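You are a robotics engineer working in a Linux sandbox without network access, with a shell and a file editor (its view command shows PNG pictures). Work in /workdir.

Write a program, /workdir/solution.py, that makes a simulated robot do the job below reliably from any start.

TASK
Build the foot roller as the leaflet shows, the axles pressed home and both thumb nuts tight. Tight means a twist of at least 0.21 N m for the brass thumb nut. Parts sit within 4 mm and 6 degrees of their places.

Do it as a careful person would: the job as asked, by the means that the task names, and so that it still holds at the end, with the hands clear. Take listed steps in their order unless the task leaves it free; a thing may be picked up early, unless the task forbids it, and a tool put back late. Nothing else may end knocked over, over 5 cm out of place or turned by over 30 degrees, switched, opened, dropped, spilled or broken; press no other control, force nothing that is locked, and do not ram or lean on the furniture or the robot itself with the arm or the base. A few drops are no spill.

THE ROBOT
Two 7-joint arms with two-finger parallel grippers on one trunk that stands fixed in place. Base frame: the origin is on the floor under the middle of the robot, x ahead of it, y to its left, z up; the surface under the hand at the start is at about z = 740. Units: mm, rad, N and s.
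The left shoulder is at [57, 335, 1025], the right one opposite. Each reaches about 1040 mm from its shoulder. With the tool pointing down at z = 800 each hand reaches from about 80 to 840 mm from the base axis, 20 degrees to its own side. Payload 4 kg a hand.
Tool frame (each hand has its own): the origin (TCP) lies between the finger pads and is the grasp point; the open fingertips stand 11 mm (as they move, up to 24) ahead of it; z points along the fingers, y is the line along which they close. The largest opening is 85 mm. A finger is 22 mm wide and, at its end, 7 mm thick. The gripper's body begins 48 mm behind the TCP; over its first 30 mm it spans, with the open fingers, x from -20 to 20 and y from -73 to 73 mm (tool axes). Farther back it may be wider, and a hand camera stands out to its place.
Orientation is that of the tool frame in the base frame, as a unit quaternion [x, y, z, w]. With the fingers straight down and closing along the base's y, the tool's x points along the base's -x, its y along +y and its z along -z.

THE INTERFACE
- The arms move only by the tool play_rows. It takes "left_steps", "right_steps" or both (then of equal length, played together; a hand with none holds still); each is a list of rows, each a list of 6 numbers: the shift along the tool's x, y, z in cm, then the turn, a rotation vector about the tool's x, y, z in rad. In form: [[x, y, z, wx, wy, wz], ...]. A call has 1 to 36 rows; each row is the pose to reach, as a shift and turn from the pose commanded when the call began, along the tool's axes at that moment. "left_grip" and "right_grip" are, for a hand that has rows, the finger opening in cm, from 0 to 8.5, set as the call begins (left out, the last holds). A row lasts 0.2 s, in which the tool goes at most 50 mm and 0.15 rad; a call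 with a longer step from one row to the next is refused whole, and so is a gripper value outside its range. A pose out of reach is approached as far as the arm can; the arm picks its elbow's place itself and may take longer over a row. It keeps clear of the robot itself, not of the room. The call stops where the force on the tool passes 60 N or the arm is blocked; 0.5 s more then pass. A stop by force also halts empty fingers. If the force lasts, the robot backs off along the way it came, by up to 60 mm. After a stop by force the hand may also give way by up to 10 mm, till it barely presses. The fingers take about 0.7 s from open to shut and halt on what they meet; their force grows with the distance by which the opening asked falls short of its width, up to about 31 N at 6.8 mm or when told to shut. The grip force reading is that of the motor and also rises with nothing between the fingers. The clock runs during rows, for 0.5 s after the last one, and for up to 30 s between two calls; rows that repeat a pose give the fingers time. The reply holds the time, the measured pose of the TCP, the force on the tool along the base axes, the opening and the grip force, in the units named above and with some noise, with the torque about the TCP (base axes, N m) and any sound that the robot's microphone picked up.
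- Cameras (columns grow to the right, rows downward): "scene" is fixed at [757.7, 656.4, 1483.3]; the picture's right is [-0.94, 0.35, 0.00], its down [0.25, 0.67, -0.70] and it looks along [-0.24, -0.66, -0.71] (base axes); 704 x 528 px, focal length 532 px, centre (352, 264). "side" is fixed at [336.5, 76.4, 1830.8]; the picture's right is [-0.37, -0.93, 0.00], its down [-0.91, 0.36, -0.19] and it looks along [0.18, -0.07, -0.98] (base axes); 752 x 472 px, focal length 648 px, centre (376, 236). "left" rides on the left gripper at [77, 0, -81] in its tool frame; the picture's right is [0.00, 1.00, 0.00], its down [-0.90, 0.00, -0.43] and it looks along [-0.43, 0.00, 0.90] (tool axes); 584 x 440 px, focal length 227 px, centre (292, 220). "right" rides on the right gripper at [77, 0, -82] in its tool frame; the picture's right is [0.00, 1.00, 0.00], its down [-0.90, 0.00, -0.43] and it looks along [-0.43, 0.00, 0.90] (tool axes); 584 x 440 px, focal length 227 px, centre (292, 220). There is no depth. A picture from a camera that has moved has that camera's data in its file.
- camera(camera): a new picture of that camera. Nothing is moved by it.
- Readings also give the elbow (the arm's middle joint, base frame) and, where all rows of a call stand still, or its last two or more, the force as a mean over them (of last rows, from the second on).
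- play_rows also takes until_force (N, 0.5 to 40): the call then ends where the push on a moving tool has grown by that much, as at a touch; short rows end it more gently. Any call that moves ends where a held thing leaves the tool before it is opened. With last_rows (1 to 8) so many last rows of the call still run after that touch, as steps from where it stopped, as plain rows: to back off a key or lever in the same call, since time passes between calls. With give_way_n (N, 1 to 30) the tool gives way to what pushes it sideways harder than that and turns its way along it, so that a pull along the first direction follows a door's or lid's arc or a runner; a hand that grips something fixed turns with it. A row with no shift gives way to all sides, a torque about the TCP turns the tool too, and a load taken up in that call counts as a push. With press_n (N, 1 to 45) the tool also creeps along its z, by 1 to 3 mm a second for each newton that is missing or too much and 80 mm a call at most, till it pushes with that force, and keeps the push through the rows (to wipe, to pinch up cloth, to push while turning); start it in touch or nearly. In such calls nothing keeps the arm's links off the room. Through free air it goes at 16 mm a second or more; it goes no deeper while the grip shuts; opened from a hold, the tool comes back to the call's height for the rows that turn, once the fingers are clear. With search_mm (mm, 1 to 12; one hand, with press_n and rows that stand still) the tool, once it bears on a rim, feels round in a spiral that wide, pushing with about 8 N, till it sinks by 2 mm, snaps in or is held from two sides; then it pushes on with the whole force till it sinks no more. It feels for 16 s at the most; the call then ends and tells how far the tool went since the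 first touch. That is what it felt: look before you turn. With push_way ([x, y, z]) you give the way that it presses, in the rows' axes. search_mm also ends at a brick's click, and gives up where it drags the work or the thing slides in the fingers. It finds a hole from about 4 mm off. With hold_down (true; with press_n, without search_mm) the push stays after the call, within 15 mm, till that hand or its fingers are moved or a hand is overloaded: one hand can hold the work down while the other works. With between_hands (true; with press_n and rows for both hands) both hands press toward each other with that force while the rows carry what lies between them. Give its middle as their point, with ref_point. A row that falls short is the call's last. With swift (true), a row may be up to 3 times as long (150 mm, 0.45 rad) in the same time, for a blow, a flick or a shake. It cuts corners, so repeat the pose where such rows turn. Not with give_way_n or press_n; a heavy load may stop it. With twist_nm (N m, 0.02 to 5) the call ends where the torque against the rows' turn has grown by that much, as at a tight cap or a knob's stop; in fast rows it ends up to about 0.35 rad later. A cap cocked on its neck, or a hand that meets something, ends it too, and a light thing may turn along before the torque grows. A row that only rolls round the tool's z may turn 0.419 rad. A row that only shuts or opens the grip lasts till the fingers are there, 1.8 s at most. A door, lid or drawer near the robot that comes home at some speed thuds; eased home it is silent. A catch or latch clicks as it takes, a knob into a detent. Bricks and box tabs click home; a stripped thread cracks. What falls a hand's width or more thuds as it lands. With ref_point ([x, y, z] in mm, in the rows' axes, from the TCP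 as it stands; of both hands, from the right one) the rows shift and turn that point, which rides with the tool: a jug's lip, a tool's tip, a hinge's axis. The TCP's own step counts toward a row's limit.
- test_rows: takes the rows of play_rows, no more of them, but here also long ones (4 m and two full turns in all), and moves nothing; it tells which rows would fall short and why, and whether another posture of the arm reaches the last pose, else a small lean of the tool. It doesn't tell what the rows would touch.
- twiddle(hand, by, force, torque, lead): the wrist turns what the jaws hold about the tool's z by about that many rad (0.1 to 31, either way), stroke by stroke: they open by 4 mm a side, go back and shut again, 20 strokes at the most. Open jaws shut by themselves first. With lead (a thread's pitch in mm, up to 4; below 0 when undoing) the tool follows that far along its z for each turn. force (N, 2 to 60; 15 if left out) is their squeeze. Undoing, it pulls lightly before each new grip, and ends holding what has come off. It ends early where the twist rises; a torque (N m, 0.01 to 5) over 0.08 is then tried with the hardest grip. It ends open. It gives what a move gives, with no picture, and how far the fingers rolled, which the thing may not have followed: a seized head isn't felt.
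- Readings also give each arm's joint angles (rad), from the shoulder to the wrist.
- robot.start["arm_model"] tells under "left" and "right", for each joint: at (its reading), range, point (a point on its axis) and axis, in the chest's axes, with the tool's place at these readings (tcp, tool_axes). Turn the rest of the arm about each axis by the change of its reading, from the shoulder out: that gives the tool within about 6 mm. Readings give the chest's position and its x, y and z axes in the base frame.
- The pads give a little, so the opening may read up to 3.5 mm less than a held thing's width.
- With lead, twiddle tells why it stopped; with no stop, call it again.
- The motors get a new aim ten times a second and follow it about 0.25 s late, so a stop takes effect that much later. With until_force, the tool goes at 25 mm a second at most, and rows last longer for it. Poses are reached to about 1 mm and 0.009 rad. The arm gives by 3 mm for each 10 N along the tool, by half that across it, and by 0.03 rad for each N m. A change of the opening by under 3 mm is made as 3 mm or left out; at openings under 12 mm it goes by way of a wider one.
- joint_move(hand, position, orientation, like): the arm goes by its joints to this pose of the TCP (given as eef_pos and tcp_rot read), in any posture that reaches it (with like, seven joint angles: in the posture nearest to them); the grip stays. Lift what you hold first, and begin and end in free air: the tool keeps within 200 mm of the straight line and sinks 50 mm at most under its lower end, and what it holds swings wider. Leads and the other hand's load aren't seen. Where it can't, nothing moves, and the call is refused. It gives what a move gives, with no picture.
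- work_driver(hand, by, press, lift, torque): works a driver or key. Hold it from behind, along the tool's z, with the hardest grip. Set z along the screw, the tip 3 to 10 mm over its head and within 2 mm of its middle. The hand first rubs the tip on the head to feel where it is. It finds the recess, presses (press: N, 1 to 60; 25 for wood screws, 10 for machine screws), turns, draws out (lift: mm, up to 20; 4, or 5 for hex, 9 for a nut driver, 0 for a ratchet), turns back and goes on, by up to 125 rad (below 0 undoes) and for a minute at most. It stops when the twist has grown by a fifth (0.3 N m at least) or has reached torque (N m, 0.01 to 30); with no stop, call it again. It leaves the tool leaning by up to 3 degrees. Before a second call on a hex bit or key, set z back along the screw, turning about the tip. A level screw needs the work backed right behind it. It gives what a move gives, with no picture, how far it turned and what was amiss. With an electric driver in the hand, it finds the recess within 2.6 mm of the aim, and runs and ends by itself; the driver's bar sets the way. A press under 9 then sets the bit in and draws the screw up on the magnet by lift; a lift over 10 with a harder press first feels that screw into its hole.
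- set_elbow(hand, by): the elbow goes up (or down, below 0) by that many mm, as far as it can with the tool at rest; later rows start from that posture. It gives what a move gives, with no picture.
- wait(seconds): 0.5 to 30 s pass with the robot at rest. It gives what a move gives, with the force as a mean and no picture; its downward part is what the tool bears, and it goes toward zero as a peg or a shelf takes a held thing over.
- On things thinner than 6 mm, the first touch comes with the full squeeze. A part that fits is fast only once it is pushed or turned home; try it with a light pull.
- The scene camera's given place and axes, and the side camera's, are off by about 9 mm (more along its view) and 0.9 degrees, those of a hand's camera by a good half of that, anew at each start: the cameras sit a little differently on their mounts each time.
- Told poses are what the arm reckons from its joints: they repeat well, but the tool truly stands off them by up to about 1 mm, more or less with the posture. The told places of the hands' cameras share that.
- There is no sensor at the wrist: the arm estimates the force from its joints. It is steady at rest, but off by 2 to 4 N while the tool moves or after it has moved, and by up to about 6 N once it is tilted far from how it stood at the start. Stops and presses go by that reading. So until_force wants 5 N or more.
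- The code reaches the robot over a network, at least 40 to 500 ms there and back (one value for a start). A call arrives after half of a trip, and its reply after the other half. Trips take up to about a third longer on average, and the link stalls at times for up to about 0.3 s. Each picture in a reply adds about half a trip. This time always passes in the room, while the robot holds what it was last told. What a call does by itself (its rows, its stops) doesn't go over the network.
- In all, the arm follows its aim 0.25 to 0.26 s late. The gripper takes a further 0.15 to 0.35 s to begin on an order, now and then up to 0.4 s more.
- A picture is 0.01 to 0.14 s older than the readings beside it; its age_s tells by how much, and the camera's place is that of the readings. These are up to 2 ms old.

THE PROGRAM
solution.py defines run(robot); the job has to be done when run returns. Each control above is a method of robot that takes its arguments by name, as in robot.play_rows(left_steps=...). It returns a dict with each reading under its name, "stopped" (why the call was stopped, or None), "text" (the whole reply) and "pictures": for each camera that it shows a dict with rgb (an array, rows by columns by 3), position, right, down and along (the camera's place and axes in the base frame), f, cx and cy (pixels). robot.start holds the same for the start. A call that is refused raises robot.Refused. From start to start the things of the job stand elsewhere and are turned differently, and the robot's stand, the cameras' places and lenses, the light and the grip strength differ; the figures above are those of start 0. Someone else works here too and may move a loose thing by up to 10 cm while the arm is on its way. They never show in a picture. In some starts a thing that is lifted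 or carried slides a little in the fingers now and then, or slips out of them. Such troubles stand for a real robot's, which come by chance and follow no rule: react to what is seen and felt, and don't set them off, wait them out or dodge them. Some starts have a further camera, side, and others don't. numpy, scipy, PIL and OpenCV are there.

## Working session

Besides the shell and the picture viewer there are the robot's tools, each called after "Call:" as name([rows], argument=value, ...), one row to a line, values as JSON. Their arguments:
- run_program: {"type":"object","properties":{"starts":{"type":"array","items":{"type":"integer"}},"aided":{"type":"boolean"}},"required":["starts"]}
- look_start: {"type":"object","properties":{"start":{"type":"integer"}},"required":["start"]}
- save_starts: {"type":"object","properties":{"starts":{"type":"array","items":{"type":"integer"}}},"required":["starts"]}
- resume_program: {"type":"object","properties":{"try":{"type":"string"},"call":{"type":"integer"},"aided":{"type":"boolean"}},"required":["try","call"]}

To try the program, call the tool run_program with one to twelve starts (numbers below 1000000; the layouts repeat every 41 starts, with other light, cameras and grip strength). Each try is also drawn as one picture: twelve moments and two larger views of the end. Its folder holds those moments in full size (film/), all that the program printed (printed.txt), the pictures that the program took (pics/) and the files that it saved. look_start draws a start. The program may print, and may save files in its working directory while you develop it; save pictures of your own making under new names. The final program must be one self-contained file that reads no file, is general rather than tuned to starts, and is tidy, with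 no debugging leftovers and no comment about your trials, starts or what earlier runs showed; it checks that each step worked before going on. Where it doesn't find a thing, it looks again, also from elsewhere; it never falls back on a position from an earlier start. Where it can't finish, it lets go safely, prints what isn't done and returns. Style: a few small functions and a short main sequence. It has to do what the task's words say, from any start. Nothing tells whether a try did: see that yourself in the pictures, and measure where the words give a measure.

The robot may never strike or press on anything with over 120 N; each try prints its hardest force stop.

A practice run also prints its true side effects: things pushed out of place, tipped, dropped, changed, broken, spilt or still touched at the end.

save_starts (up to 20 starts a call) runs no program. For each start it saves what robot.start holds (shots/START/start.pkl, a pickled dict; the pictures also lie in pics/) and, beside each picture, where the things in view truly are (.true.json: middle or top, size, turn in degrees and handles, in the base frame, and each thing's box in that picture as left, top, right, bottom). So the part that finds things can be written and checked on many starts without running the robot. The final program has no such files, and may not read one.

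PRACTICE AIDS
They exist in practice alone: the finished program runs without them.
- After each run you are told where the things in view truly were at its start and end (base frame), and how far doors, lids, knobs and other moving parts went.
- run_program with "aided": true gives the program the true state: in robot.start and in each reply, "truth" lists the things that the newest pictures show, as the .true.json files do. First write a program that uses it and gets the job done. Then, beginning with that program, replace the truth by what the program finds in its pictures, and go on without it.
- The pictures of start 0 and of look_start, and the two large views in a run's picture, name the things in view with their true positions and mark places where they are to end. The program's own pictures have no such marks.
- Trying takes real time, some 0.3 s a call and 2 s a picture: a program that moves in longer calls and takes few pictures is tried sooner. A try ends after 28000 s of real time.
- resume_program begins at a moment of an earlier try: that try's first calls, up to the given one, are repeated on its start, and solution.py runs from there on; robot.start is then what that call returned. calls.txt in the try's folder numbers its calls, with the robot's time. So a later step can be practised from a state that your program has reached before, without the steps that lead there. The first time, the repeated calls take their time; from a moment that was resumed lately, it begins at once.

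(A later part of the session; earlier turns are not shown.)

```bash
cd /workdir && cat src/f_hand.py src/g_world.py
```

```text
# ---------------------------------------------------------------- the hands

class Hand:
    """One arm with its gripper and camera."""

    def __init__(self, robot, side, readings):
        self.robot, self.side, self.readings = robot, side, readings
        self.mount, self.parked, self.heard = np.zeros(6), False, ""
        self.load = None          # the hold of the part in the fingers
        self.left = None          # the last part, where it left them

    def call(self, control, **arguments):
        reply = getattr(self.robot, control)(**arguments)
        self.readings.update(reply)
        self.heard += str(reply.get("heard") or "")
        return reply

    def read(self, name):
        return np.array(self.readings[f"{self.side}_{name}"], float)

    @property
    def point(self):
        return self.read("eef_pos")

    @property
    def axes(self):
        return Rotation.from_quat(self.read("tcp_rot")).as_matrix()

    @property
    def opening(self):
        return float(self.read("opening"))

    @property
    def pose(self):
        """The heading is unwound by the last joint, which is at zero with the camera away from the shoulder."""
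        axes, roll = self.axes, self.read("joint angles")[6] * (-1 if self.side == "left" else 1)
        rough = bearing(self.side, self.point) + roll
        heading = rough + wrap(np.arctan2(axes[0, 1], -axes[1, 1]) - rough)
        return np.r_[self.point, heading, np.arctan2(axes[2, 0], -axes[2, 2])]

    @property
    def held(self):
        """The load, where it now is."""
        load, (heading, lean) = self.load, self.pose[3:]
        part = Thing(load.kind, np.zeros(3), heading + load.yaw, load.size, (lean - load.lean) * np.cos(load.yaw))
        return replace(part, at=self.point + self.axes @ load.middle - part.middle)

    def body(self):
        """Points on the hand and its load, in the tool frame."""
        if not self.load:
            return gripper_points(50)
        return np.r_[gripper_points(self.load.width), (self.held.points() - self.point) @ self.axes]

    def play(self, rows, grip=None, **options):
        if grip is not None:
            options[f"{self.side}_grip"] = grip / 10
        self.parked = False
        reply = self.call("play_rows", **{f"{self.side}_steps": [list(map(float, row)) for row in rows]}, **options)
        if self.load and (self.opening < 0.5 * min(self.load.size) or "left the tool" in str(reply["stopped"])):
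            self.left, self.load = self.held, None
            raise Trouble(f"the {self.left.kind} slipped out of the {self.side} hand")
        return reply

    def glide(self, poses, step, rest, **options):
        """Goes through these poses in rows of this length. Tells why it was stopped, if so."""
        ahead, most = np.atleast_2d(poses), min(33, int(900 / step))
        while len(ahead):
            now, ahead = np.split(spaced([self.pose, *ahead], step)[1:], [most])
            start, axes = self.point, self.axes
            rows = [[*(axes.T @ (pose[:3] - start) / 10),
                     *Rotation.from_matrix(axes.T @ tool_axes(*pose[3:])).as_rotvec()] for pose in now]
            stopped = self.play(rows + rows[-1:] * (0 if len(ahead) else rest), **options)["stopped"]
            if stopped or np.linalg.norm(self.point - now[-1, :3]) > 25:
                return stopped

    def move(self, poses, step=44.0, rest=1, **options):
        """A move through free air, which has to arrive."""
        goal = np.atleast_2d(poses)[-1]
        for way in (poses, goal, goal):
            stopped = self.glide(way, step, rest, **options)
            miss = np.linalg.norm(self.point - goal[:3])
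            if stopped:
                raise Trouble(f"the {self.side} hand was {stopped}")
            if not (2 if rest else 6) < miss < 25:
                break
        if miss > 6:
            raise Trouble(f"the {self.side} hand does not get to {goal[:3].round()}")

    def feel(self, pose, step=5.0, force=8):
        """A slow move that ends at a touch. Tells whether there was one."""
        return bool(self.glide(pose, step, 1, until_force=force))

    def feel_round(self, reach):
        """Presses down and feels round for the way in."""
        down = [float(part) for part in self.axes.T @ -UP]
        self.play([[0] * 6] * 8, press_n=8, push_way=down, search_mm=reach)

    def rise(self, z):
        if z > self.point[2] + 3:
            self.move(at_height(self.pose, z), rest=0)

    def grip(self, opening):
        self.play([[0] * 6], grip=opening)
        return self.opening

    def let_go(self):
        if self.load:
            self.left, self.load = self.held, None
        self.grip(min(self.opening + 12, 85))

    def lay_down(self):
        """Lowers the load, if any, till it rests, and lets go."""
        if self.load:
            with suppress(Trouble):
                self.feel(at_height(self.pose, self.point[2] + TABLE - self.held.at[2]))
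            self.let_go()

    def raise_elbow(self):
        """Keeps the elbow over the line to the wrist, away from the walls and the other arm."""
        aside = unit(bearing(self.side, wrist_of(self.pose)) + np.pi / 2)
        if abs((self.read("elbow") - SHOULDER[self.side]) @ aside) > 110:
            self.call("set_elbow", hand=self.side, by=200)

    def unwind(self):
        """Takes the shoulder's joints back toward their middle if they have wound up. The hand has to be high up."""
        joints = self.read("joint angles")
        if max(abs(joints[[0, 2]])) > 1.8:
            with suppress(self.robot.Refused):
                self.call("joint_move", hand=self.side, position=self.point.tolist(),
                          orientation=self.read("tcp_rot").tolist(), like=(joints * [0, 0, 0, 1, 0, 1, 1]).tolist())

    def look(self):
        shot = self.call("camera", camera=self.side)["pictures"][self.side]
        return Picture(shot, self.mount, self.point, self.axes, self.opening)


# ---------------------------------------------------------------- what stands where, and room for a hand

@dataclass
class Stance:
    """How a hand stands to take or leave a part. The part is let go by `fall` above its place."""
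    cost: float
    side: str
    hold: Hold
    pose: np.ndarray
    fall: float

    @property
    def heading(self):
        return self.pose[3]


def lifts(points, pieces, margins):
    """How far these points must be raised to pass the pieces, for each margin to the side."""
    needed = np.zeros(len(margins))
    for piece in pieces:
        depths = piece.top + 3 - points[:, 2]
        distance = piece.distance(points[depths > 0])
        needed = np.maximum(needed, [depths[depths > 0][distance < margin].max(initial=0) for margin in margins])
    return needed


@dataclass
class World:
    """What is known to be on the table."""
    things: list = field(default_factory=list)
    inside: np.ndarray = None     # for each spot of GRID, how far it is inside the table's outline
    shunned: list = field(default_factory=list)  # poses in which something went wrong
    slack: dict = field(default_factory=dict)    # kind and seat of parts that are not yet fast: their turn so far

    def one(self, kind):
        for thing in self.things:
            if thing.kind == kind:
                return thing
        raise Trouble(f"the {kind} is not in sight")

    def pieces(self, kinds=SIZE):
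        return [piece for thing in self.things if thing.kind in kinds for piece in thing.pieces()]

    def loose(self, kind):
        return [piece for piece in self.pieces({kind, "holder"}) if piece.kind == kind]

    def others(self, thing):
        return [piece for piece in self.pieces() if piece.kind != thing.kind or np.linalg.norm(piece.at - thing.at) > 8]

    def touches_frame(self, thing):
        return self.one("frame").distance(thing.points()).min() < 5

    def forget(self, gone):
        self.things = [thing for thing in self.things if thing is not gone]
        for holder in (thing for thing in self.things if thing.kind == "holder"):
            holder.parts = [part for part in holder.parts
                            if part.kind != gone.kind or np.linalg.norm(holder.place(*part.at) - gone.at) > 8]

    # ---- the frame's seats

    def count(self, kind, seat=None):
        """How many parts of this kind are on the frame, or on one of its seats."""
        return sum(part.kind == kind and seat in (None, round(part.at[0] / PITCH))
                   for thing in self.things if thing.kind == "frame" for part in thing.parts)

    def open_seats(self, kind):
        seats, each = STEPS[kind]
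        return [seat for seat in seats if self.count(kind, seat) < each]

    def missing(self, kind):
        seats, each = STEPS[kind]
        return len(seats) * each - self.count(kind) - len(self.loose(kind)) > 0

    def seat(self, kind, seat, z=None):
        """The next part of this kind, as it is to be left on that seat, or there at this height."""
        frame = self.one("frame")
        z = z or {"axle": AXLE_FOOT, "bar": BAR_FOOT, "nut": NUT_FOOT}.get(
            kind, frame.top + self.count(kind, seat) * SIZE[kind][2])
        return Thing(kind, at_height(frame.place(seat * PITCH), z), frame.yaw)

    def fill(self, kind, seat, fast=True):
        self.one("frame").parts.append(Thing(kind, [seat * PITCH, 0, self.seat(kind, seat).at[2] - TABLE]))
        if not fast:
            self.slack[kind, seat] = 0.0

    def empty(self, kind, seat):
        frame = self.one("frame")
        frame.parts = [part for part in frame.parts if (part.kind, round(part.at[0] / PITCH)) != (kind, seat)]
        del self.slack[kind, seat]

    # ---- reading pictures

    def read_frame(self, pictures, held=(), by_colour=False):
        """Finds the frame's exact place near the known one, by the edges of its board or of the bar on it.
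        Tells whether they show it there, or if that is to do, its colour."""
        frame = self.one("frame")
        board = self.seat("bar", 0) if self.count("bar") else replace(frame)
        blockers = [piece for piece in self.pieces() if piece.top > board.top + 1 and piece.kind != "leaflet"]
        if refit(board, pictures, blockers + list(held)):
            frame.at, frame.yaw = at_height(board.at, TABLE), board.yaw
            return True
        return by_colour and cover(board, pictures, blockers + list(held)) > -0.1

    def read_large_things(self, pictures):
        """The table, the leaflet, the boards and the holder. Known ones keep what rides on them."""
        if self.inside is None:
            self.inside, self.things = find_table(pictures), find_leaflet(pictures)
        self.things = [thing for thing in self.things if thing.kind != "bar"]
        known, blockers = {thing.kind: thing for thing in self.things}, self.pieces({"leaflet"})
        settled = "frame" in known and self.read_frame(nearest(pictures, known["frame"], 3))
        if self.count("bar"):
            found = [] if settled else [Thing("frame", at_height(bar.at, TABLE), bar.yaw)
                                        for bar in find_boards(pictures, ["bar"], blockers, BAR_FOOT)]
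        elif settled:
            found = find_boards(pictures, ["bar"], blockers + self.pieces({"frame"}))
        else:
            found = find_boards(pictures, ["frame", "bar"], blockers)
        if "holder" not in known or any(part.kind == "axle" for part in known["holder"].parts):
            votes = table_map(pictures, "grey", [6], blockers + found)
            found += [holder for _, holder in find_all(votes, Thing("holder", np.zeros(3)), 0.35, 1, self.inside > 20)]
        for thing in found:
            old = known.get(thing.kind)
            if old:
                old.at, old.yaw = thing.at, old.yaw + wrap(thing.yaw - old.yaw, np.pi)
                continue
            if thing.kind == "frame":
                thing.parts = [Thing("post", [seat * PITCH, 0, 0]) for seat in (-2, 2)]
            if thing.kind == "holder":
                thing.parts = [Thing(kind, [seat * SOCKET_PITCH, 0, up]) for seat in (-1, 0, 1)
                               for kind, up in (("socket", 0), ("axle", AXLE_FOOT - TABLE))]
            self.things.append(thing)

    def read_small_things(self, pictures, near=None):
        """Forgets the rollers and nuts in whose place bare table shows, and adds upright ones that are new."""
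        self.things = [thing for thing in self.things if thing.kind not in BORED or all(
            picture.sample(picture.bare, thing.middle + 6 * rays(8)).mean() < 0.8 for picture in pictures)]
        area = (self.inside > 0) & (True if near is None else np.linalg.norm((GRID - near)[..., :2], axis=-1) < 170)
        large, found = self.pieces({"leaflet", "frame", "bar", "holder"}), []
        for kind in BORED:
            votes = table_map(pictures, COLOUR[kind], [2, SIZE[kind][2] / 2, SIZE[kind][2] - 2], large)
            found += find_all(votes, Thing(kind, np.zeros(3)), 0.45, area=area)
        for _, thing in sorted(found, key=lambda pair: -pair[0]):
            if all(other.distance(thing.at) > 9 for other in self.things):
                if any(fit_bore(thing, [picture], around(9), 0.4) for picture in nearest(pictures, thing, 3)):
                    self.things.append(thing)
        for _, thing in found:
            if thing.kind in ROLLERS and thing in self.things:
                if looks_fallen(thing, nearest(pictures, thing, 3), self.others(thing)):
                    self.forget(thing)

    def suspects(self, kind, pictures):
        """Rough places of parts of this kind that are not accounted for, the likeliest first."""
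        shape, found = Thing(kind, np.zeros(3), size=on_side(kind) if kind == "axle" else None), []
        for level in [TABLE] + [piece.top for piece in self.pieces({"frame"}) if not piece.is_round]:
            votes = table_map(pictures, COLOUR[kind], [level - TABLE + min(shape.size) / 2], lookalikes(kind, self.pieces()))
            area = self.inside > 14 if level == TABLE else self.one("frame").distance(GRID) < 0
            found += [(score, replace(spot, at=at_height(spot.at, level))) for score, spot in find_all(votes, shape, 0.15, 3, area)]
        return [spot for _, spot in sorted(found, key=lambda pair: -pair[0])]

    def find_upright(self, lost, close, pictures):
        """The part, if it stands near where it was lost: an axle by its bright end, the others on a board by their bore."""
        if lost.kind in BORED:
            part = Thing(lost.kind, at_height(lost.at, TABLE + 17))
            return part if fit_bore(part, close, patch(100, 1.25).reshape(-1, 3), 0.4) else None
        rods, found = [piece for piece in self.pieces() if COLOUR.get(piece.kind) == "steel"], []
        for foot in (0, 6, 12, 18):
            votes = sum(table_map([picture], "steel", [foot + SIZE["axle"][2] - 2], rods) for picture in close + pictures)
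            found += [(score, replace(axle, at=axle.at + foot * UP))
                      for score, axle in find_all(votes, Thing("axle", np.zeros(3)), 1.8, 1, lost.distance(GRID) < 150)]
        return max(found, key=lambda pair: pair[0], default=(0, None))[1]

    # ---- room for a hand

    def stance(self, side, part, hold, most_fall=0.0, headings=None, beside=None):
        """The best way for this hand to hold the part where it is, and to come and go straight up. The other
        hand is at rest, or at work at the point `beside`. Beyond the table's edges there may be walls."""
        away, best = bearing(side, part.at), None
        if headings is None:
            headings = (away + np.arange(-10, 11) * np.pi / 12 if part.is_round
                        else away + wrap(part.yaw - hold.yaw - away, np.pi) + np.pi * np.arange(-1, 2))
        pieces = [piece for piece in self.others(part) if piece.distance(part.at) < 180 + 260 * abs(hold.lean)]
        idle_hand = at_rest(OTHER[side])[:3] + 23 * unit(0)
        for heading in sorted(headings, key=lambda heading: abs(heading - away)):
            pose = hold.pose(part, heading)
            above, axes = at_height(pose, max(pose[2] + 20, TRAVEL + 27)), tool_axes(*pose[3:])
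            tcp, camera, wrist = pose[:3] + np.array([[0, 0, 0], [105, 0, -85], [0, 0, -WRIST_TO_TCP]]) @ axes.T
            cost = hold.cost + 0.06 * abs(heading - away) + max(0, 20 - self.inside[cell_of(camera)]) / 60
            cost += 2.5 * (span(side, at_height(pose, pose[2] + TRAVEL + 8 - part.at[2])) > LONGEST_SPAN)
            cost += 3 * sum(np.abs((pose - bad) * [1, 1, 1, 50, 150]).max() < 20 for bad in self.shunned)
            if ((best and cost > best.cost) or not all(reaches(side, each) for each in (pose, above, eased(above)))
                    or min(flat(point - idle_hand) for point in (tcp, camera, wrist)) < 155):
                continue
            points = tcp + gripper_points(hold.opening) @ axes.T
            cost += 0 if beside is None else crowding(side, pose, beside)
            if cost == np.inf or (self.inside[cell_of(points[np.hypot(*points.T[:2]) > flat(tcp)])] < 4).any():
                continue
            falls = np.maximum(lifts(points, pieces, (14, 8, 4, 1.5)), TABLE + 0.5 - points[:, 2].min())
            for fall, squeeze in zip(falls, (0, 0.25, 1, 3)):
                total = cost + squeeze + fall / 150
                if fall <= most_fall and (not best or total < best.cost):
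                    best = Stance(total, side, hold, pose, fall)
        return best

    def best_stance(self, part, leans=LEANS, sides=SHOULDER, **options):
        """The best stance of one of these hands, at one of these leans, that holds the part by its middle."""
        stances = [self.stance(side, part, hold_of(part, lean), **options) for side in sides for lean in leans]
        return min(filter(None, stances), key=lambda stance: stance.cost, default=None)

    def can_take(self, part):
        return any(self.stance(side, part, hold) for hold in holds(part) for side in SHOULDER)

    def seatings(self, kind):
        """The best open seat for this kind of part and the stance there, for each side and lean that has one."""
        best, leans = {}, [0.0] if kind in ("bar", "nut") else LEANS
        cleared = replace(self, things=[thing for thing in self.things
                                        if thing.kind != kind or not self.touches_frame(thing)])
        for seat, side, lean in itertools.product(self.open_seats(kind), SHOULDER, leans):
            place = self.seat(kind, seat)
            place.at[2] -= 7.5 * (kind == "axle")
            stance = cleared.stance(side, place, hold_of(place, lean), 72 if kind in ROLLERS else 0)
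            if stance and ((side, lean) not in best or stance.cost < best[side, lean][1].cost):
                best[side, lean] = seat, stance
        return best

    def pair(self, seat, sides=SHOULDER):
        """The stance of a hand that turns the nut on this seat, and of the other one, which holds the frame
        by its other stud. Each is None where there is no room for it."""
        nut, stud = self.seat("nut", seat), self.seat("nut", -seat, NUT_FOOT - 4)
        pairs = [(turning, self.best_stance(stud, sides=[OTHER[side]], beside=nut.at))
                 for side in sides if (turning := self.best_stance(nut, [0.0], [side]))]
        return min(pairs, key=lambda pair: sum(stance.cost if stance else 99 for stance in pair), default=(None, None))

    def workable(self, kind, later):
        """Whether a hand gets at the frame for this step, both at once at a nut that is on its stud,
        and from the bar on so many at the nuts to come later."""
        nuts = [(seat, 2) for _, seat in self.slack] + [(seat, later) for seat in self.open_seats("nut")]
        return ((self.slack or self.seatings(kind))
                and (kind not in ("bar", "nut") or all(all(self.pair(seat)[:hands]) for seat, hands in nuts)))

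    def bare(self):
        """The table without its loose parts."""
        return replace(self, things=[thing for thing in self.things if thing.kind not in STEPS])

    def with_frame(self, moved):
        """The table with the frame, and what lies on it, at this other place."""
        frame = self.one("frame")
        return replace(self, things=[
            replace(thing, at=moved.place(*turned(thing.at - frame.at, -frame.yaw)), yaw=thing.yaw + moved.yaw - frame.yaw)
            if frame.distance(thing.at) < 0 else thing for thing in self.things])

    def frame_move(self, wish):
        """The shortest way to lead the frame by a post, along its length or round its other post, after which
        the table meets the wish: the seat of that post and the frame's places on the way. None if there is none."""
        if wish(self):
            return 0, []
        frame = self.one("frame")
        fixed = self.pieces({"leaflet", "holder"}) + [thing for thing in self.things
                                                      if thing.is_fallen and frame.distance(thing.at) > 0]

        def led(seat, turn, steps):
            yaw, arm = frame.yaw + turn * steps, seat * (PITCH + (0 if turn else 10 * steps))
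            return replace(frame, at=frame.place(-seat * PITCH) + arm * unit(yaw), yaw=yaw)

        def room(board):
            points = board.points()
            return np.array([piece.distance(points).min() for piece in fixed] + [self.inside[cell_of(points)].min()])

        least = np.minimum(room(frame) - 2, 8)
        ways = list(itertools.product((-2, 2), [0.0] if self.count("bar") else (0.0, 0.09, -0.09)))
        for steps in range(1, 14):
            ways = [way for way in ways if all(room(led(*way, steps + 0.7)) > least)]
            for seat, turn in ways:
                if all(wish(self.with_frame(led(seat, turn, steps + more))) for more in (0, 0.7)):
                    return seat, [led(seat, turn, step + 0.7) for step in range(steps + 1)]

    def free_spots(self, part):
        """The part on free spots of the table, those near it and near the frame first."""
        spots, pieces = GRID[::8, ::8][self.inside[::8, ::8] > 70] + TABLE * UP, self.pieces()
        for piece in pieces:
            spots = spots[piece.distance(spots) > 30 + part.size[1] / 2]
        frame = self.one("frame")
        for spot in sorted(spots, key=lambda spot: flat(spot - part.at) + flat(spot - frame.at)):
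            for turn in [0.0] if part.is_round else np.array([0, 1, -1, 2]) * np.pi / 4:
                place = Thing(part.kind, spot, part.yaw + turn, part.size)
                line = np.linspace(place.place(-part.size[0] / 2), place.place(part.size[0] / 2), 12)
                if part.is_round or (min(self.inside[cell_of(end)] for end in line[[0, -1]]) > 25 and
                                     all(piece.distance(line).min() > 25 + part.size[1] / 2 for piece in pieces)):
                    yield place

    def spot(self, side, hold, part, suits=lambda place: True):
        """The first free spot that suits a part in this hold, upright if the hand can tip it so, and the stance there."""
        for way in filter(None, (hold.stood_up(), hold)):
            for place in self.free_spots(replace(part, size=way.size)):
                stance = self.stance(side, place, way, 14 if way.kind == "nut" and way.lean > 0.8 else 0)
                if stance and suits(place):
                    return place, stance

    def shoves(self, part):
        """Level shifts that bring the part into the open and within reach, the best first."""
        body, others, found = part.points(), self.others(part), []

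        def room(shift):
            return min(piece.distance(body + shift).min() for piece in others)

        def worth(shift):
            far = min(flat(part.at + shift - shoulder) for shoulder in SHOULDER.values())
            return min(room(shift), 70) + min(self.inside[cell_of(part.at + shift)], 90) - max(far, 620) - flat(shift) / 8

        least = min(room(0 * UP) - 3, 4)
        for way in turned(rays(16), part.yaw):
            for length in range(20, 181, 20):
                if room(length * way) < least or self.inside[cell_of(part.at + length * way)] < 45:
                    break
                found += [length * way] * (length > 20)
        return sorted(found, key=worth, reverse=True)

    def pushing(self, side, part, shift):
        """The stance of a shut hand behind the part from which it can push it by this shift."""
        back = next(part.at - shift * gap / flat(shift) for gap in itertools.count(20, 2)
                    if part.distance(part.at - shift * gap / flat(shift)) > 18)
        spots = [Thing("post", at_height(back + shift * share, TABLE)) for share in np.linspace(0, 1, 7)]
        cleared = replace(self, things=[thing for thing in self.things if thing is not part])
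        for lean, turn in itertools.product(LEANS, (0, 1, -1, 2, -2, 3, -3, 4, -4, 5, -5, 6, -6)):
            tip = Hold("post", SIZE["post"], lean, 0, 0.0, 0.0, 0.0, 0.0, 0.0)
            tip.middle = [0, 0, fingertip(0)] + (SIZE["post"][2] / 2 - 2 - 11 * abs(np.sin(lean))) * tool_axes(0, lean)[2]
            heading = [bearing(side, part.at) + turn * np.pi / 8]
            stance = self.stance(side, spots[0], tip, headings=heading)
            if stance and all(cleared.stance(side, spot, tip, headings=heading) for spot in spots[1:]):
                return stance

    def passing_height(self, body, pose, loaded):
        """The height of the pose, raised till the body is well clear of everything under it."""
        floor, gap = (CARRY, 17) if loaded else (TRAVEL, 9)
        points = pose[:3] + body @ tool_axes(*pose[3:]).T
        raised = max(0, floor - points[:, 2].min())
        pieces = [piece for piece in self.pieces() if piece.distance(pose[:3]) < 190 + 260 * abs(pose[4])]
        return pose[2] + raised + lifts(points + (raised - gap) * UP, pieces, [22])[0]

    def way(self, hand, goal):
        """Poses from over the hand's to over the goal: straight, or by a place nearer to the shoulder if that
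        stays lower or better within reach. A load is carried no higher than it has to be."""
        start, body, ways = hand.pose, hand.body(), []
        ends = np.array([start, eased(start), eased(goal), goal]) * [1, 1, not hand.load, 1, 1]
        middle = outward(hand.side, 480, bearing(hand.side, ends.mean(0)), ends[:, 2].mean(), 0)
        turns = [middle + [0, 0, 0, end[3] - bearing(hand.side, end), 0] for end in (start, goal)]
        for detour, line in ((0, ends), (25, np.insert(ends, 2, turns, axis=0))):
            poses = spaced(line, 18)
            needed = np.array([self.passing_height(body, pose, hand.load) for pose in poses])
            needed = np.max([needed, np.r_[start[2], needed[:-1]], np.r_[needed[1:], goal[2]]], axis=0)
            poses[:, 2] = np.minimum(np.maximum.accumulate(needed), np.maximum.accumulate(needed[::-1])[::-1])
            strained = sum(span(hand.side, pose) > LONGEST_SPAN + 6 for pose in poses)
            ways.append((needed.max() + detour + 100 * strained, poses))
            if ways[0][0] < max(start[2], goal[2], TRAVEL + 27) + 25:
                break
        return min(ways, key=lambda way: way[0])[1]
```

```bash
cd /workdir && sed -n 1,290p src/h_job.py
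```

```text
# ---------------------------------------------------------------- getting about and looking

class Scout:
    """The two hands as they move over the table and look at it."""

    def __init__(self, robot):
        readings = dict(robot.start)
        self.hands, self.world = [Hand(robot, side, readings) for side in SHOULDER], World()
        self.shifts = itertools.cycle((0.0, 0.5, 1.0))

    def go(self, hand, pose, **options):
        """Straight up, over everything on the table, and straight down to the pose."""
        way = self.world.way(hand, pose)
        hand.rise(way[0, 2])
        hand.move(way[1:], **options)
        if way[-1, 2] > pose[2] + 0.5:
            hand.move(pose, **options)
        hand.raise_elbow()

    def park(self, hand):
        if not hand.parked:
            self.go(hand, at_rest(hand.side), rest=0)
            hand.unwind()
            hand.parked = True

    def travel(self, hand, pose, **options):
        for other in self.hands:
            if other is not hand:
                self.park(other)
        self.go(hand, pose, **options)

    def look_from(self, hand, pose, **options):
        """A picture by the empty hand from this pose, or from as much higher as it has to be."""
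        self.travel(hand, at_height(pose, self.world.passing_height(hand.body(), pose, False)), grip=85, **options)
        return hand.look()

    def overlook(self, hand, shift):
        """Four pictures of the hand's side of the table."""
        side = np.sign(SHOULDER[hand.side][1])
        return [self.look_from(hand, outward(hand.side, radius - 100 * shift, side * (angle - 0.3 * shift), 1045, lean))
                for radius, angle, lean in ((330, 0.0, 0.12), (570, 0.0, 0.26), (600, -0.5, 0.26), (430, -0.66, 0.09))]

    def inspect(self, spot):
        """Three close pictures of a place."""
        hand = min(self.hands, key=lambda hand: flat(spot - SHOULDER[hand.side]))
        radius, angle = flat(spot - SHOULDER[hand.side]), bearing(hand.side, spot)
        inner, pictures = GRID[self.world.inside > 90], []
        for aside, back, lean in ((-130, 60, 0.15), (0, 140, 0.3), (130, 60, 0.15)):
            wish = outward(hand.side, np.clip(radius - back, 310, 700 - back), angle + aside / radius, 0, 0)[:3]
            point = inner[np.linalg.norm(inner - wish, axis=1).argmin()]
            pose = np.r_[at_height(point, max(950, spot[2] + 130)), bearing(hand.side, point), lean]
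            pictures.append(self.look_from(hand, pose))
        return pictures

    def calibrate(self, hand, overview):
        """Finds how the camera truly sits on the hand, from turning it over the nearest board."""
        boards = [thing for thing in self.world.things if thing.kind in ("frame", "bar")]
        if not boards:
            raise Trouble("no board is in sight")
        board = min(boards, key=lambda board: flat(board.at - SHOULDER[hand.side]) + 80 * (board.kind == "frame"))
        radius, angle = np.clip(flat(board.at - SHOULDER[hand.side]), 340, 620), bearing(hand.side, board.at)
        pictures = [self.look_from(hand, outward(hand.side, radius - back, angle, 945, lean) + [0, 0, 0, turn, 0], rest=2)
                    for turn, lean, back in ((-2.3, 0, 0), (0, 0, 0), (0, 0.4, 80), (2.3, 0, 0))]
        blockers = [piece for piece in self.world.pieces({"frame", "holder"}) if piece.is_round]
        for reaches in ((16, 10, 6, 3, 2, 2), (30, 22, 16, 10, 6, 3, 2, 2), (8, 8, 6, 4, 3, 2, 2)):
            hand.mount[:], trial = 0, replace(board)
            fit(trial, overview + pictures, blockers, reaches, hand.mount)
            matched, seen = fit(trial, pictures, blockers, [2])
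            if matched > max(150, 0.8 * seen):
                return pictures
        hand.mount[:] = 0
        raise Trouble(f"the {hand.side} camera's pictures do not agree")

    def survey(self):
        """Looks the whole table over, each time from other places, and calibrates the cameras the first time."""
        world, shift = self.world, next(self.shifts)
        views = {hand: self.overlook(hand, shift) for hand in sorted(self.hands, key=lambda hand: hand.parked)}
        pictures = sum(views.values(), [])
        world.things = [thing for thing in world.things if not (thing.kind in BORED or thing.is_fallen)]
        world.read_large_things(pictures)
        raw = [hand for hand in reversed(views) if not hand.mount.any()]
        for hand in raw:
            pictures += self.calibrate(hand, views[hand])
        if raw:
            world.read_large_things(pictures)
        world.read_small_things(pictures)
        for bar in world.loose("bar"):
            if not refit(bar, nearest(pictures, bar, 3), world.others(bar)):
                world.forget(bar)
        for kind in filter(world.missing, STEPS):
            self.search(kind, pictures)

    def search(self, kind, pictures):
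        """Looks for a missing part on its seat, then wherever its colour shows, then where it left a hand."""
        world = self.world
        lost = [hand.left for hand in self.hands if hand.left and hand.left.kind == kind]
        hints = lost + world.suspects(kind, pictures) if lost else []
        for seat in world.open_seats(kind):
            place = world.seat(kind, seat)
            if kind != "axle" and any(flat(part.at - place.at) < 40 for part in hints):
                if cover(place, pictures + self.inspect(place.at), world.pieces()) > 0.55:
                    world.fill(kind, seat, fast=kind != "nut")
        for rough in world.suspects(kind, pictures):
            if world.missing(kind):
                close = self.inspect(rough.at)
                world.read_small_things(close, rough.at)
                if world.missing(kind) and (part := fit_stray(rough, close, world.pieces())):
                    world.things.append(part)
        for rough in lost:
            if world.missing(kind) and kind != "bar":
                part = world.find_upright(rough, self.inspect(at_height(rough.at, BAR_FOOT)), nearest(pictures, rough, 4))
                if part and all(piece.distance(part.at) > 5 for piece in world.pieces() if piece.is_round and piece.kind != "socket"):
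                    world.things.append(part)

    def sight(self, picture, part):
        """The loose part, exactly where this picture shows it."""
        world, found = self.world, True
        if part.is_fallen:
            known = world.others(part)
            seen = fit_shape(part, evidence(part, [picture], known))[1]
            part.at, part.yaw, found = seen.at, seen.yaw, cover(seen, [picture], known) > 0.3
        elif part.kind in BORED:
            found = fit_bore(part, [picture], around(9))
        elif part.kind == "bar":
            found = refit(part, [picture], world.others(part))
        elif part not in world.things:
            holder, rods = world.one("holder"), [piece for piece in world.pieces() if piece.is_round]
            spine = np.linspace(holder.place(-65), holder.place(65), 14)
            if not refit(holder, [picture], rods) and picture.sample(picture.bare, spine).mean() > 0.4:
                raise Trouble("the holder is not where it was")
        if not found:
            world.forget(part)
            world.read_small_things([picture], part.at)
            raise Moved(f"the {part.kind} is not where it was")
        return min(world.loose(part.kind), key=lambda other: flat(other.at - part.at))

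    def sight_frame(self, pictures, held=()):
        if not self.world.read_frame(pictures, held, by_colour=True):
            raise Trouble("the frame is not where it was")

    def sight_seated(self, picture, kind, seat):
        """Checks that the roller or nut just let go shows on its seat."""
        self.world.read_frame([picture], [self.world.seat(kind, seat)])
        part = self.world.seat(kind, seat)
        if not (fit_bore(part, [picture], around(3), 0.4) if kind == "nut"
                else cover(part, [picture], self.world.pieces()) > -0.3):
            raise Trouble(f"the {kind} does not show on its seat")

    def sight_load(self, hand, picture, carried=False):
        """Measures where the part sits in the fingers: sideways, or once it is carried how far it has slid down.
        Tells how far aside of its expected place it is."""
        part, expected = hand.held, hand.held
        if part.kind == "axle":
            return 0.0
        if part.kind == "bar" and carried:
            matched, seen = fit(part, [picture], reaches=[2])
            return flat(part.at - expected.at) if matched > 0.55 * seen else np.inf
        shifts = np.arange(-18, 1, 0.4)[:, None] * UP if carried else around(6)
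        if not (fit_bore(part, [picture], shifts) if part.kind in BORED else refit(part, [picture], [])):
            return np.inf
        hand.load = replace(hand.load, middle=hand.axes.T @ (part.middle - hand.point), yaw=part.yaw - hand.pose[3])
        return flat(part.at - expected.at)


# ---------------------------------------------------------------- taking, leaving and fastening parts

class Fitter(Scout):
    """The two hands as they handle the parts."""

    trying = None                 # the stance in use
    unsure = True                 # whether the table has to be surveyed

    def use(self, stance):
        """The hand for this stance."""
        self.trying = stance
        return next(hand for hand in self.hands if hand.side == stance.side)

    def pick(self, part, stance):
        """Comes down in two steps, looking again after each, and grips the part.
        Tells whether it is held as planned."""
        hand, hold, heading = self.use(stance), stance.hold, stance.heading
        self.travel(hand, at_height(stance.pose, max(TRAVEL + 27, part.top + 35)), grip=hold.opening)
        picture = hand.look()
        self.world.read_small_things([picture], part.at)
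        planned, room = replace(part), self.world.stance(hand.side, part, hold, headings=[heading])
        part = self.sight(picture, part)
        if not (room and flat(part.at - planned.at) < 5 or self.world.stance(hand.side, part, hold, headings=[heading])):
            raise Moved(f"there is no room beside the {part.kind}")
        if part.top + 60 < hand.point[2]:
            hand.move(at_height(hold.pose(part, heading), part.top + 35))
            part = self.sight(hand.look(), part)
        else:
            hand.move(at_height(hold.pose(part, heading), hand.point[2]))
        goal = hold.pose(part, heading)
        if hand.feel(goal) and hand.point[2] > goal[2] + 3:
            raise Trouble(f"the fingers met something beside the {part.kind}")
        gripped = min(part.size[:2]) - 6 < hand.grip(0) < hold.width + 3
        self.world.forget(part)
        if not gripped:
            hand.left = part
            hand.grip(hold.opening)
            raise Trouble(f"the fingers did not shut on the {part.kind}")
        hand.load = replace(hold, middle=hand.axes.T @ (part.middle - hand.point) * [1, 0, 1])
        self.unsure |= bool(hold.yaw or part.pitch)
        return not part.is_fallen and self.sight_load(hand, hand.look()) < 4

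    def put_down(self, place, stance):
        hand = self.use(stance)
        hand.load = stance.hold
        self.travel(hand, hand.load.pose(place, stance.heading, CARRY), rest=0)
        if not hand.feel(hand.load.pose(place, stance.heading, TABLE + stance.fall + 12)):
            hand.feel(hand.load.pose(place, stance.heading, TABLE - 12), step=1.2, force=6)
        self.world.things.append(replace(place, at=at_height(hand.held.at, TABLE)))
        hand.let_go()
        if place.kind == "bar" and place.is_lying:  # on its edge: a finger tips it over
            hand.move(at_height(hand.pose, hand.point[2] + 28), rest=4, grip=85)
            hand.feel(hand.pose + np.r_[55 * hand.axes[:, 1], 0, 0])

    def set_aside(self, hand, suits=lambda place: True):
        """Leaves the load on a free spot, if possible one that suits."""
        spot = self.world.spot(hand.side, hand.load, hand.held, suits) or self.world.spot(hand.side, hand.load, hand.held)
        if not spot:
            raise Trouble(f"there is no free spot for the {hand.load.kind}")
        self.put_down(*spot)

    def shove(self, parts):
        """Pushes one of the parts, which no hand can take where they are, into the open."""
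        for part in parts:
            for shift, side in itertools.product(self.world.shoves(part), SHOULDER):
                if stance := self.world.pushing(side, part, shift):
                    hand, self.unsure = self.use(stance), True
                    self.travel(hand, at_height(stance.pose, TRAVEL + 27), grip=0)
                    if not hand.feel(stance.pose):
                        hand.feel(stance.pose + np.r_[shift * (1 + 8 / flat(shift)), 0, 0], force=12)
                        hand.move(hand.pose - np.r_[shift * 5 / flat(shift), 0, 0])
                    self.world.forget(part)
                    return
        raise Trouble("no such part is within reach" if parts else "no such part is in sight")

    def lower_onto(self, hand, place, heading, rim, bottom, slack):
        """Lowers the load past the rim that it has to enter, feeling round for the way in where it rests.
        Tells whether it came within the slack of the bottom."""
        touched = any(hand.feel(hand.load.pose(place, heading, z), step=2) for z in (rim + 5, rim - 4))
        for _ in range(3):
            if touched and hand.held.at[2] < rim - 35:
                break
            if touched or hand.held.at[2] > rim - 2.2:
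                hand.feel_round(3 if place.kind == "nut" else 5)
            here = replace(place, at=hand.held.at)
            touched = hand.feel(hand.load.pose(here, heading, bottom), step=5 if here.at[2] > bottom + 15 else 2)
            if hand.held.at[2] < bottom + slack:
                return True
        return False

    def mount(self, seat, stance):
        """Brings the load to its seat on the frame, leaves it there and looks whether it sits."""
        hand, world, kind, heading = self.use(stance), self.world, stance.hold.kind, stance.heading
        rim = POST_TOP if abs(seat) == 2 or kind == "bar" else AXLE_FOOT + SIZE["axle"][2]
        rim = world.one("frame").top if kind == "axle" else rim
        self.travel(hand, hand.load.pose(world.seat(kind, seat), heading, rim + 20))
        picture = hand.look()
        if kind != "bar":
            self.sight_frame([picture], [hand.held])
        if self.sight_load(hand, picture, carried=True) > 1.2 and kind not in ROLLERS:
            raise Trouble(f"the {kind} has shifted in the fingers")
        place, hand.heard = world.seat(kind, seat), ""
        hand.move(hand.load.pose(place, heading, rim + 18), rest=0)
        bottom = place.at[2] + {"axle": -3, "bar": -3, "nut": -2}.get(kind, max(stance.fall, 2))
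        entered = self.lower_onto(hand, place, heading, rim, bottom, 5.5 if kind in ("bar", "nut") else 11)
        if kind == "axle" and "snap" not in hand.heard:
            hand.feel(at_height(hand.pose, hand.point[2] - 14), step=1, force=40)
        snapped = kind == "axle" and "snap" in hand.heard
        if kind in ROLLERS and not entered and abs(hand.held.at[2] - place.top) < 6:
            world.fill(kind, seat)
            raise Trouble(f"the {kind} rests on one that was not counted")
        if not (entered or snapped) or (kind == "nut" and self.sight_load(hand, hand.look()) > 2):
            raise Trouble(f"the {kind} does not go onto its seat")
        hand.let_go()
        if kind in BORED:
            hand.rise(TRAVEL + 50)
            self.sight_seated(hand.look(), kind, seat)
        world.fill(kind, seat, fast=snapped or kind not in ("axle", "nut"))

    def approach(self, stance, seat, opening):
        """Brings a hand over this seat and looks where the frame is. Returns the hand and its corrected pose."""
        if not stance:
            raise Trouble("no hand gets at the frame")
        hand, frame = self.use(stance), self.world.one("frame")
        expected = frame.place(seat * PITCH)
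        self.sight_frame([self.look_from(hand, at_height(stance.pose, TRAVEL + 40))])
```

```bash
cd /workdir && sed -n 290,560p src/h_job.py; cat src/z_main.py
```

```text
        self.sight_frame([self.look_from(hand, at_height(stance.pose, TRAVEL + 40))])
        pose = stance.pose + np.r_[frame.place(seat * PITCH) - expected, 0, 0]
        hand.move(at_height(pose, TRAVEL + 30), rest=4, grip=opening)
        return hand, pose

    def press_on(self, stance, seat, top, force):
        """Presses with the shut fingertips on a part whose top is to be at this height.
        Tells how much higher they come to rest."""
        hand, pose = self.approach(stance, seat, 0)
        end = at_height(self.world.one("frame").place(seat * PITCH), top + 3.3 * abs(np.tan(pose[4])))
        pose[:3], hand.heard = end - tool_axes(*pose[3:]) @ [0, 0, fingertip(0)], ""
        hand.move(at_height(pose, pose[2] + 14))
        hand.feel(at_height(pose, pose[2] - 15), step=1, force=force)
        return 0.0 if "snap" in hand.heard else hand.point[2] - pose[2]

    def press_home(self, seat):
        axle = self.world.seat("axle", seat)
        proud = self.press_on(self.world.best_stance(axle), seat, axle.top, 40)
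        if proud < -8:
            self.world.empty("axle", seat)
        if not -8 <= proud < 1:
            raise Trouble("an axle does not go home")

    def hold_frame(self, hand, pose):
        if hand.feel(pose) or hand.grip(0) < 2:
            hand.let_go()
            raise Trouble("the fingers did not get hold of the frame")

    def lead_frame(self, seat, places):
        """Slides the frame through these places by a post: at its top roller, or over the bar at its stud."""
        world, frame = self.world, self.world.one("frame")
        handle = world.seat("nut", seat, NUT_FOOT - 4) if world.count("bar") else world.seat("pale", seat, BAR_FOOT - 55)
        hand, pose = self.approach(world.best_stance(handle), seat, handle.size[0] + 14)
        self.hold_frame(hand, pose)
        stuck = hand.feel([pose + np.r_[place.place(seat * PITCH) - frame.place(seat * PITCH), 0, 0] for place in places], force=15)
        frame.at, frame.yaw, self.unsure = places[-1].at, places[-1].yaw, True
        hand.let_go()
        if stuck:
            raise Trouble("the frame does not slide")

    @contextmanager
    def steadied(self, stance):
        """Meanwhile the hand of this stance holds the frame, beside the other hand."""
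        helper = self.use(stance)
        try:
            for pose in (sidestep(helper.side, stance.pose), at_height(stance.pose, TRAVEL + 27)):
                self.go(helper, pose, grip=stance.hold.opening)
            self.hold_frame(helper, stance.pose)
            yield
        finally:
            helper.let_go()
            self.go(helper, sidestep(helper.side, helper.pose), rest=0)
            self.park(helper)

    def reach_nut(self, seat):
        """Sets open fingers round the nut. Returns their hand and the stance in which the other can hold the frame."""
        hand, pose = self.approach(self.world.pair(seat)[0], seat, SIZE["nut"][0] + 12)
        holding = self.world.pair(seat, [hand.side])[1]
        if not holding or hand.feel(pose):
            raise Trouble("the hands have no room at the nut")
        return hand, holding

    def turn_nut(self, hand, seat, by, **options):
        """Turns the nut between the open fingers. Tells why it stopped, if so."""
        reply = hand.call("twiddle", hand=hand.side, by=by, lead=THREAD * np.sign(by), **options)
        self.world.slack["nut", seat] += reply.get("fingers rolled") or 0.0
        if hand.opening > SIZE["nut"][0] + 4:
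            return reply["stopped"] or ""
        if by < 0 and hand.opening > SIZE["nut"][0] - 4:
            hand.load = hold_of(self.world.seat("nut", seat), 0.0)
        if hand.load or 3 < hand.opening < SIZE["nut"][0] - 4:
            self.world.empty("nut", seat)
            raise Trouble("a nut is off its stud")
        hand.let_go()
        raise Trouble("the fingers have lost the nut")

    def run_down(self, hand, seat):
        """Turns the nut till the twist rises. The arm may miss that under a light grip, which soon slips,
        so strokes beyond the end of the thread get the hardest grip. Tells why it stopped, if so."""
        for _ in range(8):
            beyond = self.world.slack["nut", seat] > 1.15 * RUN_DOWN
            stopped = self.turn_nut(hand, seat, 31, torque=TORQUE, force=60 if beyond else 15)
            if stopped or (beyond and self.world.slack["nut", seat] > 1.6 * RUN_DOWN):
                return stopped
        raise Trouble("the fingers do not turn the nut")

    def tighten(self, seat):
        """Starts a nut on its thread, tightens it while the other hand holds the frame, and feels whether it is down
        on the bar. A nut that is not, having jammed or missed the thread, is taken off again."""
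        hand, holding = self.reach_nut(seat)
        hand.heard = ""
        if not self.world.slack["nut", seat]:
            self.turn_nut(hand, seat, RUN_DOWN / 4)
        with self.steadied(holding):
            stopped = self.run_down(hand, seat)
        slip = re.search(r"([\d.]+) N m", stopped)
        if "crack" in hand.heard or (stopped and "torque asked" not in stopped and not (slip and float(slip[1]) >= LEAST_TORQUE)):
            raise Trouble(f"a nut does not get tight: {stopped}")
        if self.press_on(self.world.pair(seat, [hand.side])[0], seat, POST_TOP, 10) > 2.5:
            hand, holding = self.reach_nut(seat)
            with self.steadied(holding):
                any(self.turn_nut(hand, seat, -31, torque=2 * TORQUE) for _ in range(4))
            raise Trouble("a nut does not run down its thread")


# ---------------------------------------------------------------- choosing what to do next

class Job(Fitter):
    """The steps of the job. Each does one thing toward its end and tells whether that is reached."""

    def choose(self, parts, onward):
        """The part that is easiest to bring on, with the stance to take it. None if none can be taken."""
        def later_cost(side, part, hold):
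            if part.is_fallen:
                return 6 if hold.stood_up() else 12
            if (side, hold.lean) in onward and not hold.along:
                return onward[side, hold.lean][1].cost
            return 8 if part.kind == "axle" else 4

        urgent = list(filter(self.world.touches_frame, parts))
        options = [(later_cost(hand.side, part, hold) + 0.3 * hand.parked - 30 * (part in urgent), hand.side, part, hold)
                   for part in parts for hold in holds(part) for hand in self.hands]
        least, best = np.inf, None
        for cost, side, part, hold in sorted(options, key=lambda option: option[0] + option[3].cost):
            stance = self.world.stance(side, part, hold) if cost + hold.cost < least else None
            if stance and cost + stance.cost < least:
                least, best = cost + stance.cost, (part, stance)
        return best

    def clear_away(self, parts, suits):
        """Moves the first of the parts that can be brought to a spot that suits. Tells whether there was one."""
        for part, stance in filter(None, (self.choose([part], {}) for part in parts)):
            if self.world.spot(stance.side, stance.hold, part, suits):
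                self.pick(part, stance)
                self.set_aside(self.use(stance), suits)
                return True
        return False

    def make_room(self, places=()):
        """Moves the loose parts that would be hemmed in by the built frame, or are in its way to these places."""
        frame = places[-1] if places else self.world.one("frame")

        def free(part):
            built = Thing("frame", frame.at, frame.yaw, (260, 52, 146) if part.kind == "nut" else (224, 36, 146))
            later = World(self.world.pieces({"leaflet", "holder"}) + [built], self.world.inside)
            return (all(place.distance(part.points()).min() > 25 for place in places) and
                    (later.can_take(part) if part.kind != "bar" or part.is_fallen else later.best_stance(part, [0.0])))

        return not self.clear_away([thing for thing in self.world.things if thing.kind in STEPS and not free(thing)], free)

    def move_frame(self, seat, places):
        if self.make_room(places):
            self.lead_frame(seat, places)

    def unhem(self, kind):
        """Makes room round a part of this kind: moves the frame or a loose neighbour, or else pushes the part."""
        def freed(world):
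            return [part for part in world.loose(kind) if world.bare().can_take(part)]

        move = self.world.frame_move(freed)
        if move and move[1]:
            return self.move_frame(*move)
        for part in freed(self.world):
            def gap(thing):
                return thing.distance(part.points()).min()

            near = [thing for thing in self.world.things if thing.kind in STEPS and thing is not part and gap(thing) < 70]
            if self.clear_away(sorted(near, key=gap), lambda place: gap(place) > 90):
                return
        self.shove(self.world.loose(kind))

    def bring_on(self, kind):
        """Takes a part to its seat, or else to a spot from which it is easier to bring on."""
        onward = self.world.seatings(kind)
        choice = self.choose(self.world.loose(kind), onward)
        if not choice:
            return self.unhem(kind)
        part, stance = choice
        hand, seating = self.use(stance), None if stance.hold.along else onward.get((stance.side, stance.hold.lean))
        if seating and kind == "bar":
            across = np.r_[70 * unit(seating[1].heading + np.pi / 2), 0, 0]
            over = at_height(seating[1].pose, TRAVEL + 27)
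            self.sight_frame([self.look_from(hand, pose) for pose in (over + across, over, over - across)
                              if reaches(hand.side, pose)])

        def suits(place):
            return any(self.world.stance(side, place, way) for way in holds(place) for side in SHOULDER
                       if way.cost < 1.2 and (way.stood_up() if place.is_lying
                                              else not way.along and (side, way.lean) in onward))

        if self.pick(part, stance) and seating:
            self.mount(*seating)
        else:
            self.set_aside(hand, suits)

    def fit_parts(self, kind):
        """Fits the parts of one of the leaflet's steps and makes each fast, with the frame where the hands get at it."""
        world = self.world
        if not (world.open_seats(kind) or world.slack):
            return True
        moves = (world.frame_move(lambda then: then.workable(kind, hands)) for hands in (2, 1, 0))
        if not (move := next(filter(None, moves), None)):
            raise Trouble("the frame is out of reach")
        if move[1]:
            self.move_frame(*move)
        elif world.slack:
            job = next(iter(world.slack))
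            (self.tighten if job[0] == "nut" else self.press_home)(job[1])
            del world.slack[job]
        else:
            self.bring_on(kind)
        return not (world.open_seats(kind) or world.slack)

    def unload(self):
        for hand in self.hands:
            try:
                if hand.load:
                    self.set_aside(hand)
            finally:
                hand.lay_down()

    def persist(self, step, *arguments):
        """Repeats a step till its end is reached, or till it gets no further.
        After a trouble the hands are emptied and look again."""
        attempts = Counter()
        while attempts[(fitted := sum(map(self.world.count, STEPS)))] < 24:
            attempts[fitted] += 1
            try:
                self.trying = None
                self.unload()
                if self.unsure:
                    self.survey()
                    self.unsure = False
                if step(*arguments):
                    return
            except (Trouble, self.hands[0].robot.Refused) as trouble:
                print(f"Trouble: {trouble}.")
                self.world.shunned += [self.trying.pose] if self.trying else []
                self.unsure |= not isinstance(trouble, Moved) or any(map(self.world.missing, STEPS))
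                attempts[fitted] += self.unsure
        raise Trouble("too many attempts")

    def withdraw(self):
        """Lays down whatever is still held and takes the hands away."""
        for hand in self.hands:
            try:
                hand.lay_down()
                self.park(hand)
            except (Trouble, hand.robot.Refused) as trouble:
                print(f"Trouble: {trouble}.")

    def undone(self):
        return ([f"{kind} on seat {seat} is missing" for kind in STEPS for seat in self.world.open_seats(kind)]
                + [f"{kind} on seat {seat} is not fast" for kind, seat in self.world.slack])


def run(robot):
    job = Job(robot)
    try:
        for hand in job.hands:
            hand.rise(1050)
        job.persist(job.make_room)
        for kind in STEPS:
            job.persist(job.fit_parts, kind)
        print("The foot roller is built.")
    except Trouble as trouble:
        print(f"Stopped after {trouble}. Not done: {'; '.join(job.undone())}.")
    job.withdraw()
```

```bash
cd /workdir && cat dev/mk.sh dev/inject.py dev/ed.py dev/m2.sh dev/m40.sh; ls dev; wc -l dev/mock.py dev/hooks.py; ls runs 2>/dev/null | tail -15; ls
```

```text
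#!/bin/bash
# mk.sh [main file]  -> solution.py with dev hooks
cat /workdir/src/*.py "$@" /workdir/dev/hooks.py > /workdir/solution.py && python3 -m py_compile /workdir/solution.py && echo ok

# ======== practice only: lets go of some parts on the way, to exercise the recovery
ODDS=dict(axle=.5,pale=.35,dark=.35,red=.35,bar=.3,nut=.4)
_st={}; _play=Hand.play
def _play2(self,rows,grip=None,**o):
    import inspect
    if _N[0]>880: raise KeyboardInterrupt
    if 'rng' not in _st:
        _st['rng']=np.random.default_rng(int(np.asarray(self.robot.start['pictures']['scene']['rgb']).sum()))
        _st['at']={k:(_st['rng'].integers(len(STEPS[k][0])*STEPS[k][1]) if _st['rng'].random()<v else -1) for k,v in ODDS.items()}
    fs=[f.function for f in inspect.stack(0)[1:8]]
    if self.load and fs[:5]==['glide','move','go','travel','mount'] and flat(self.axes@np.array(rows[-1][:3]))>5:
        k=self.load.kind; _st['at'][k]-=1
        if _st['at'][k]==-1:
            n=_st['rng'].integers(1,len(rows)-1); w=self.opening
            _play(self,rows[:n]); print('PRACTICE DROP',k,self.held.at.round())
            step=np.array(rows[1])-rows[0]; step[2]=min(step[2],0); step[3:]=0
            load,left=self.load,self.held; self.load=None
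            _play(self,[step*.02,step*.1,step*.4,step*.7],grip=w+8); self.left=left
            raise Trouble(f"the {k} slipped out of the {self.side} hand")
    return _play(self,rows,grip,**o)
Hand.play=_play2
def sub(f,a,b):
    import glob
    f=glob.glob(f'/workdir/src/{f}_*.py')[0] if len(f)==1 else f
    s=open(f).read(); assert s.count(a)==1,(f,a,s.count(a)); open(f,'w').write(s.replace(a,b))
def cut(f,a,b,new):
    import glob
    f=glob.glob(f'/workdir/src/{f}_*.py')[0]; s=open(f).read(); i=s.index(a); open(f,'w').write(s[:i]+new+(s[s.index(b,i):] if b else ''))
export OMP_NUM_THREADS=1; cd /workdir; (timeout 570 python3 dev/mock.py --short "$@" 0 1 2 6 9 11 > /tmp/a.txt 2>&1 &  timeout 570 python3 dev/mock.py --short "$@" 15 16 22 28 34 36 > /tmp/b.txt 2>&1; wait); cat /tmp/a.txt /tmp/b.txt | sed -e 's/FELL //g; s/~-0.45//g; s/Stopped after too many attempts.*seat -\?[0-9] is[^,]*//; s/Trouble: //g'
export OMP_NUM_THREADS=1; cd /workdir; (timeout 570 python3 dev/mock.py --short "$@" $(seq 0 19) > /tmp/a.txt 2>&1 & timeout 570 python3 dev/mock.py --short "$@" $(seq 20 39) > /tmp/b.txt 2>&1; wait); cat /tmp/a.txt /tmp/b.txt | sed -E 's/ cpu[0-9]+ sim[0-9]+ n[0-9]+//; s/ T[lr]\(-0.45,0.[0-9]\)//g' | cut -c1-300 | tr '\n' '|'
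ba.py
base.py
cal1.pkl
cal2.pkl
cal29.pkl
cal34.pkl
cal6.pkl
cal9.pkl
col.py
e1.py
e10.py
e11.py
e12.py
e2.py
e3.py
e4.py
e5.py
e6.py
e7.py
e8.py
e9.py
ed.py
ev.py
grid.py
hooks.py
inject.py
lay.py
leaf.jpg
lg.py
m2.sh
m40.sh
m_scene_0.jpg
m_scene_1.jpg
m_scene_2.jpg
m_scene_3.jpg
m_side_0.jpg
m_side_1.jpg
m_side_2.jpg
m_side_3.jpg
maps.py
maps0.jpg
maps1.jpg
mk.sh
mock.py
mont.py
nl.py
off.py
pv.py
rp.py
show.py
src_022
src_v0
src_v1
t1.py
t10.py
t11.py
t12.py
t13.py
t14.py
t15.py
t16.py
t17.py
t18.py
t19.py
t2.py
t20.py
t21.py
t22.py
t23.py
t24.py
t25.py
t26.py
t3.py
t30.py
t31.py
t4.py
t5.py
t6.py
t7.py
t8.py
t9.py
tr.py
v.jpg
v2.jpg
world0.pkl
world1.pkl
world11.pkl
world15.pkl
world16.pkl
world2.pkl
world22.pkl
world28.pkl
world34.pkl
world36.pkl
world6.pkl
world9.pkl
  127 dev/mock.py
   38 dev/hooks.py
  165 total
022_start30
022_start9
023_start10
024_start10
024_start14
024_start18
024_start27
024_start42
024_start43
024_start47
024_start56
024_start63
024_start69
024_start72
024_start77
__pycache__
dev
pics
runs
shots
solution.py
src
start0
```

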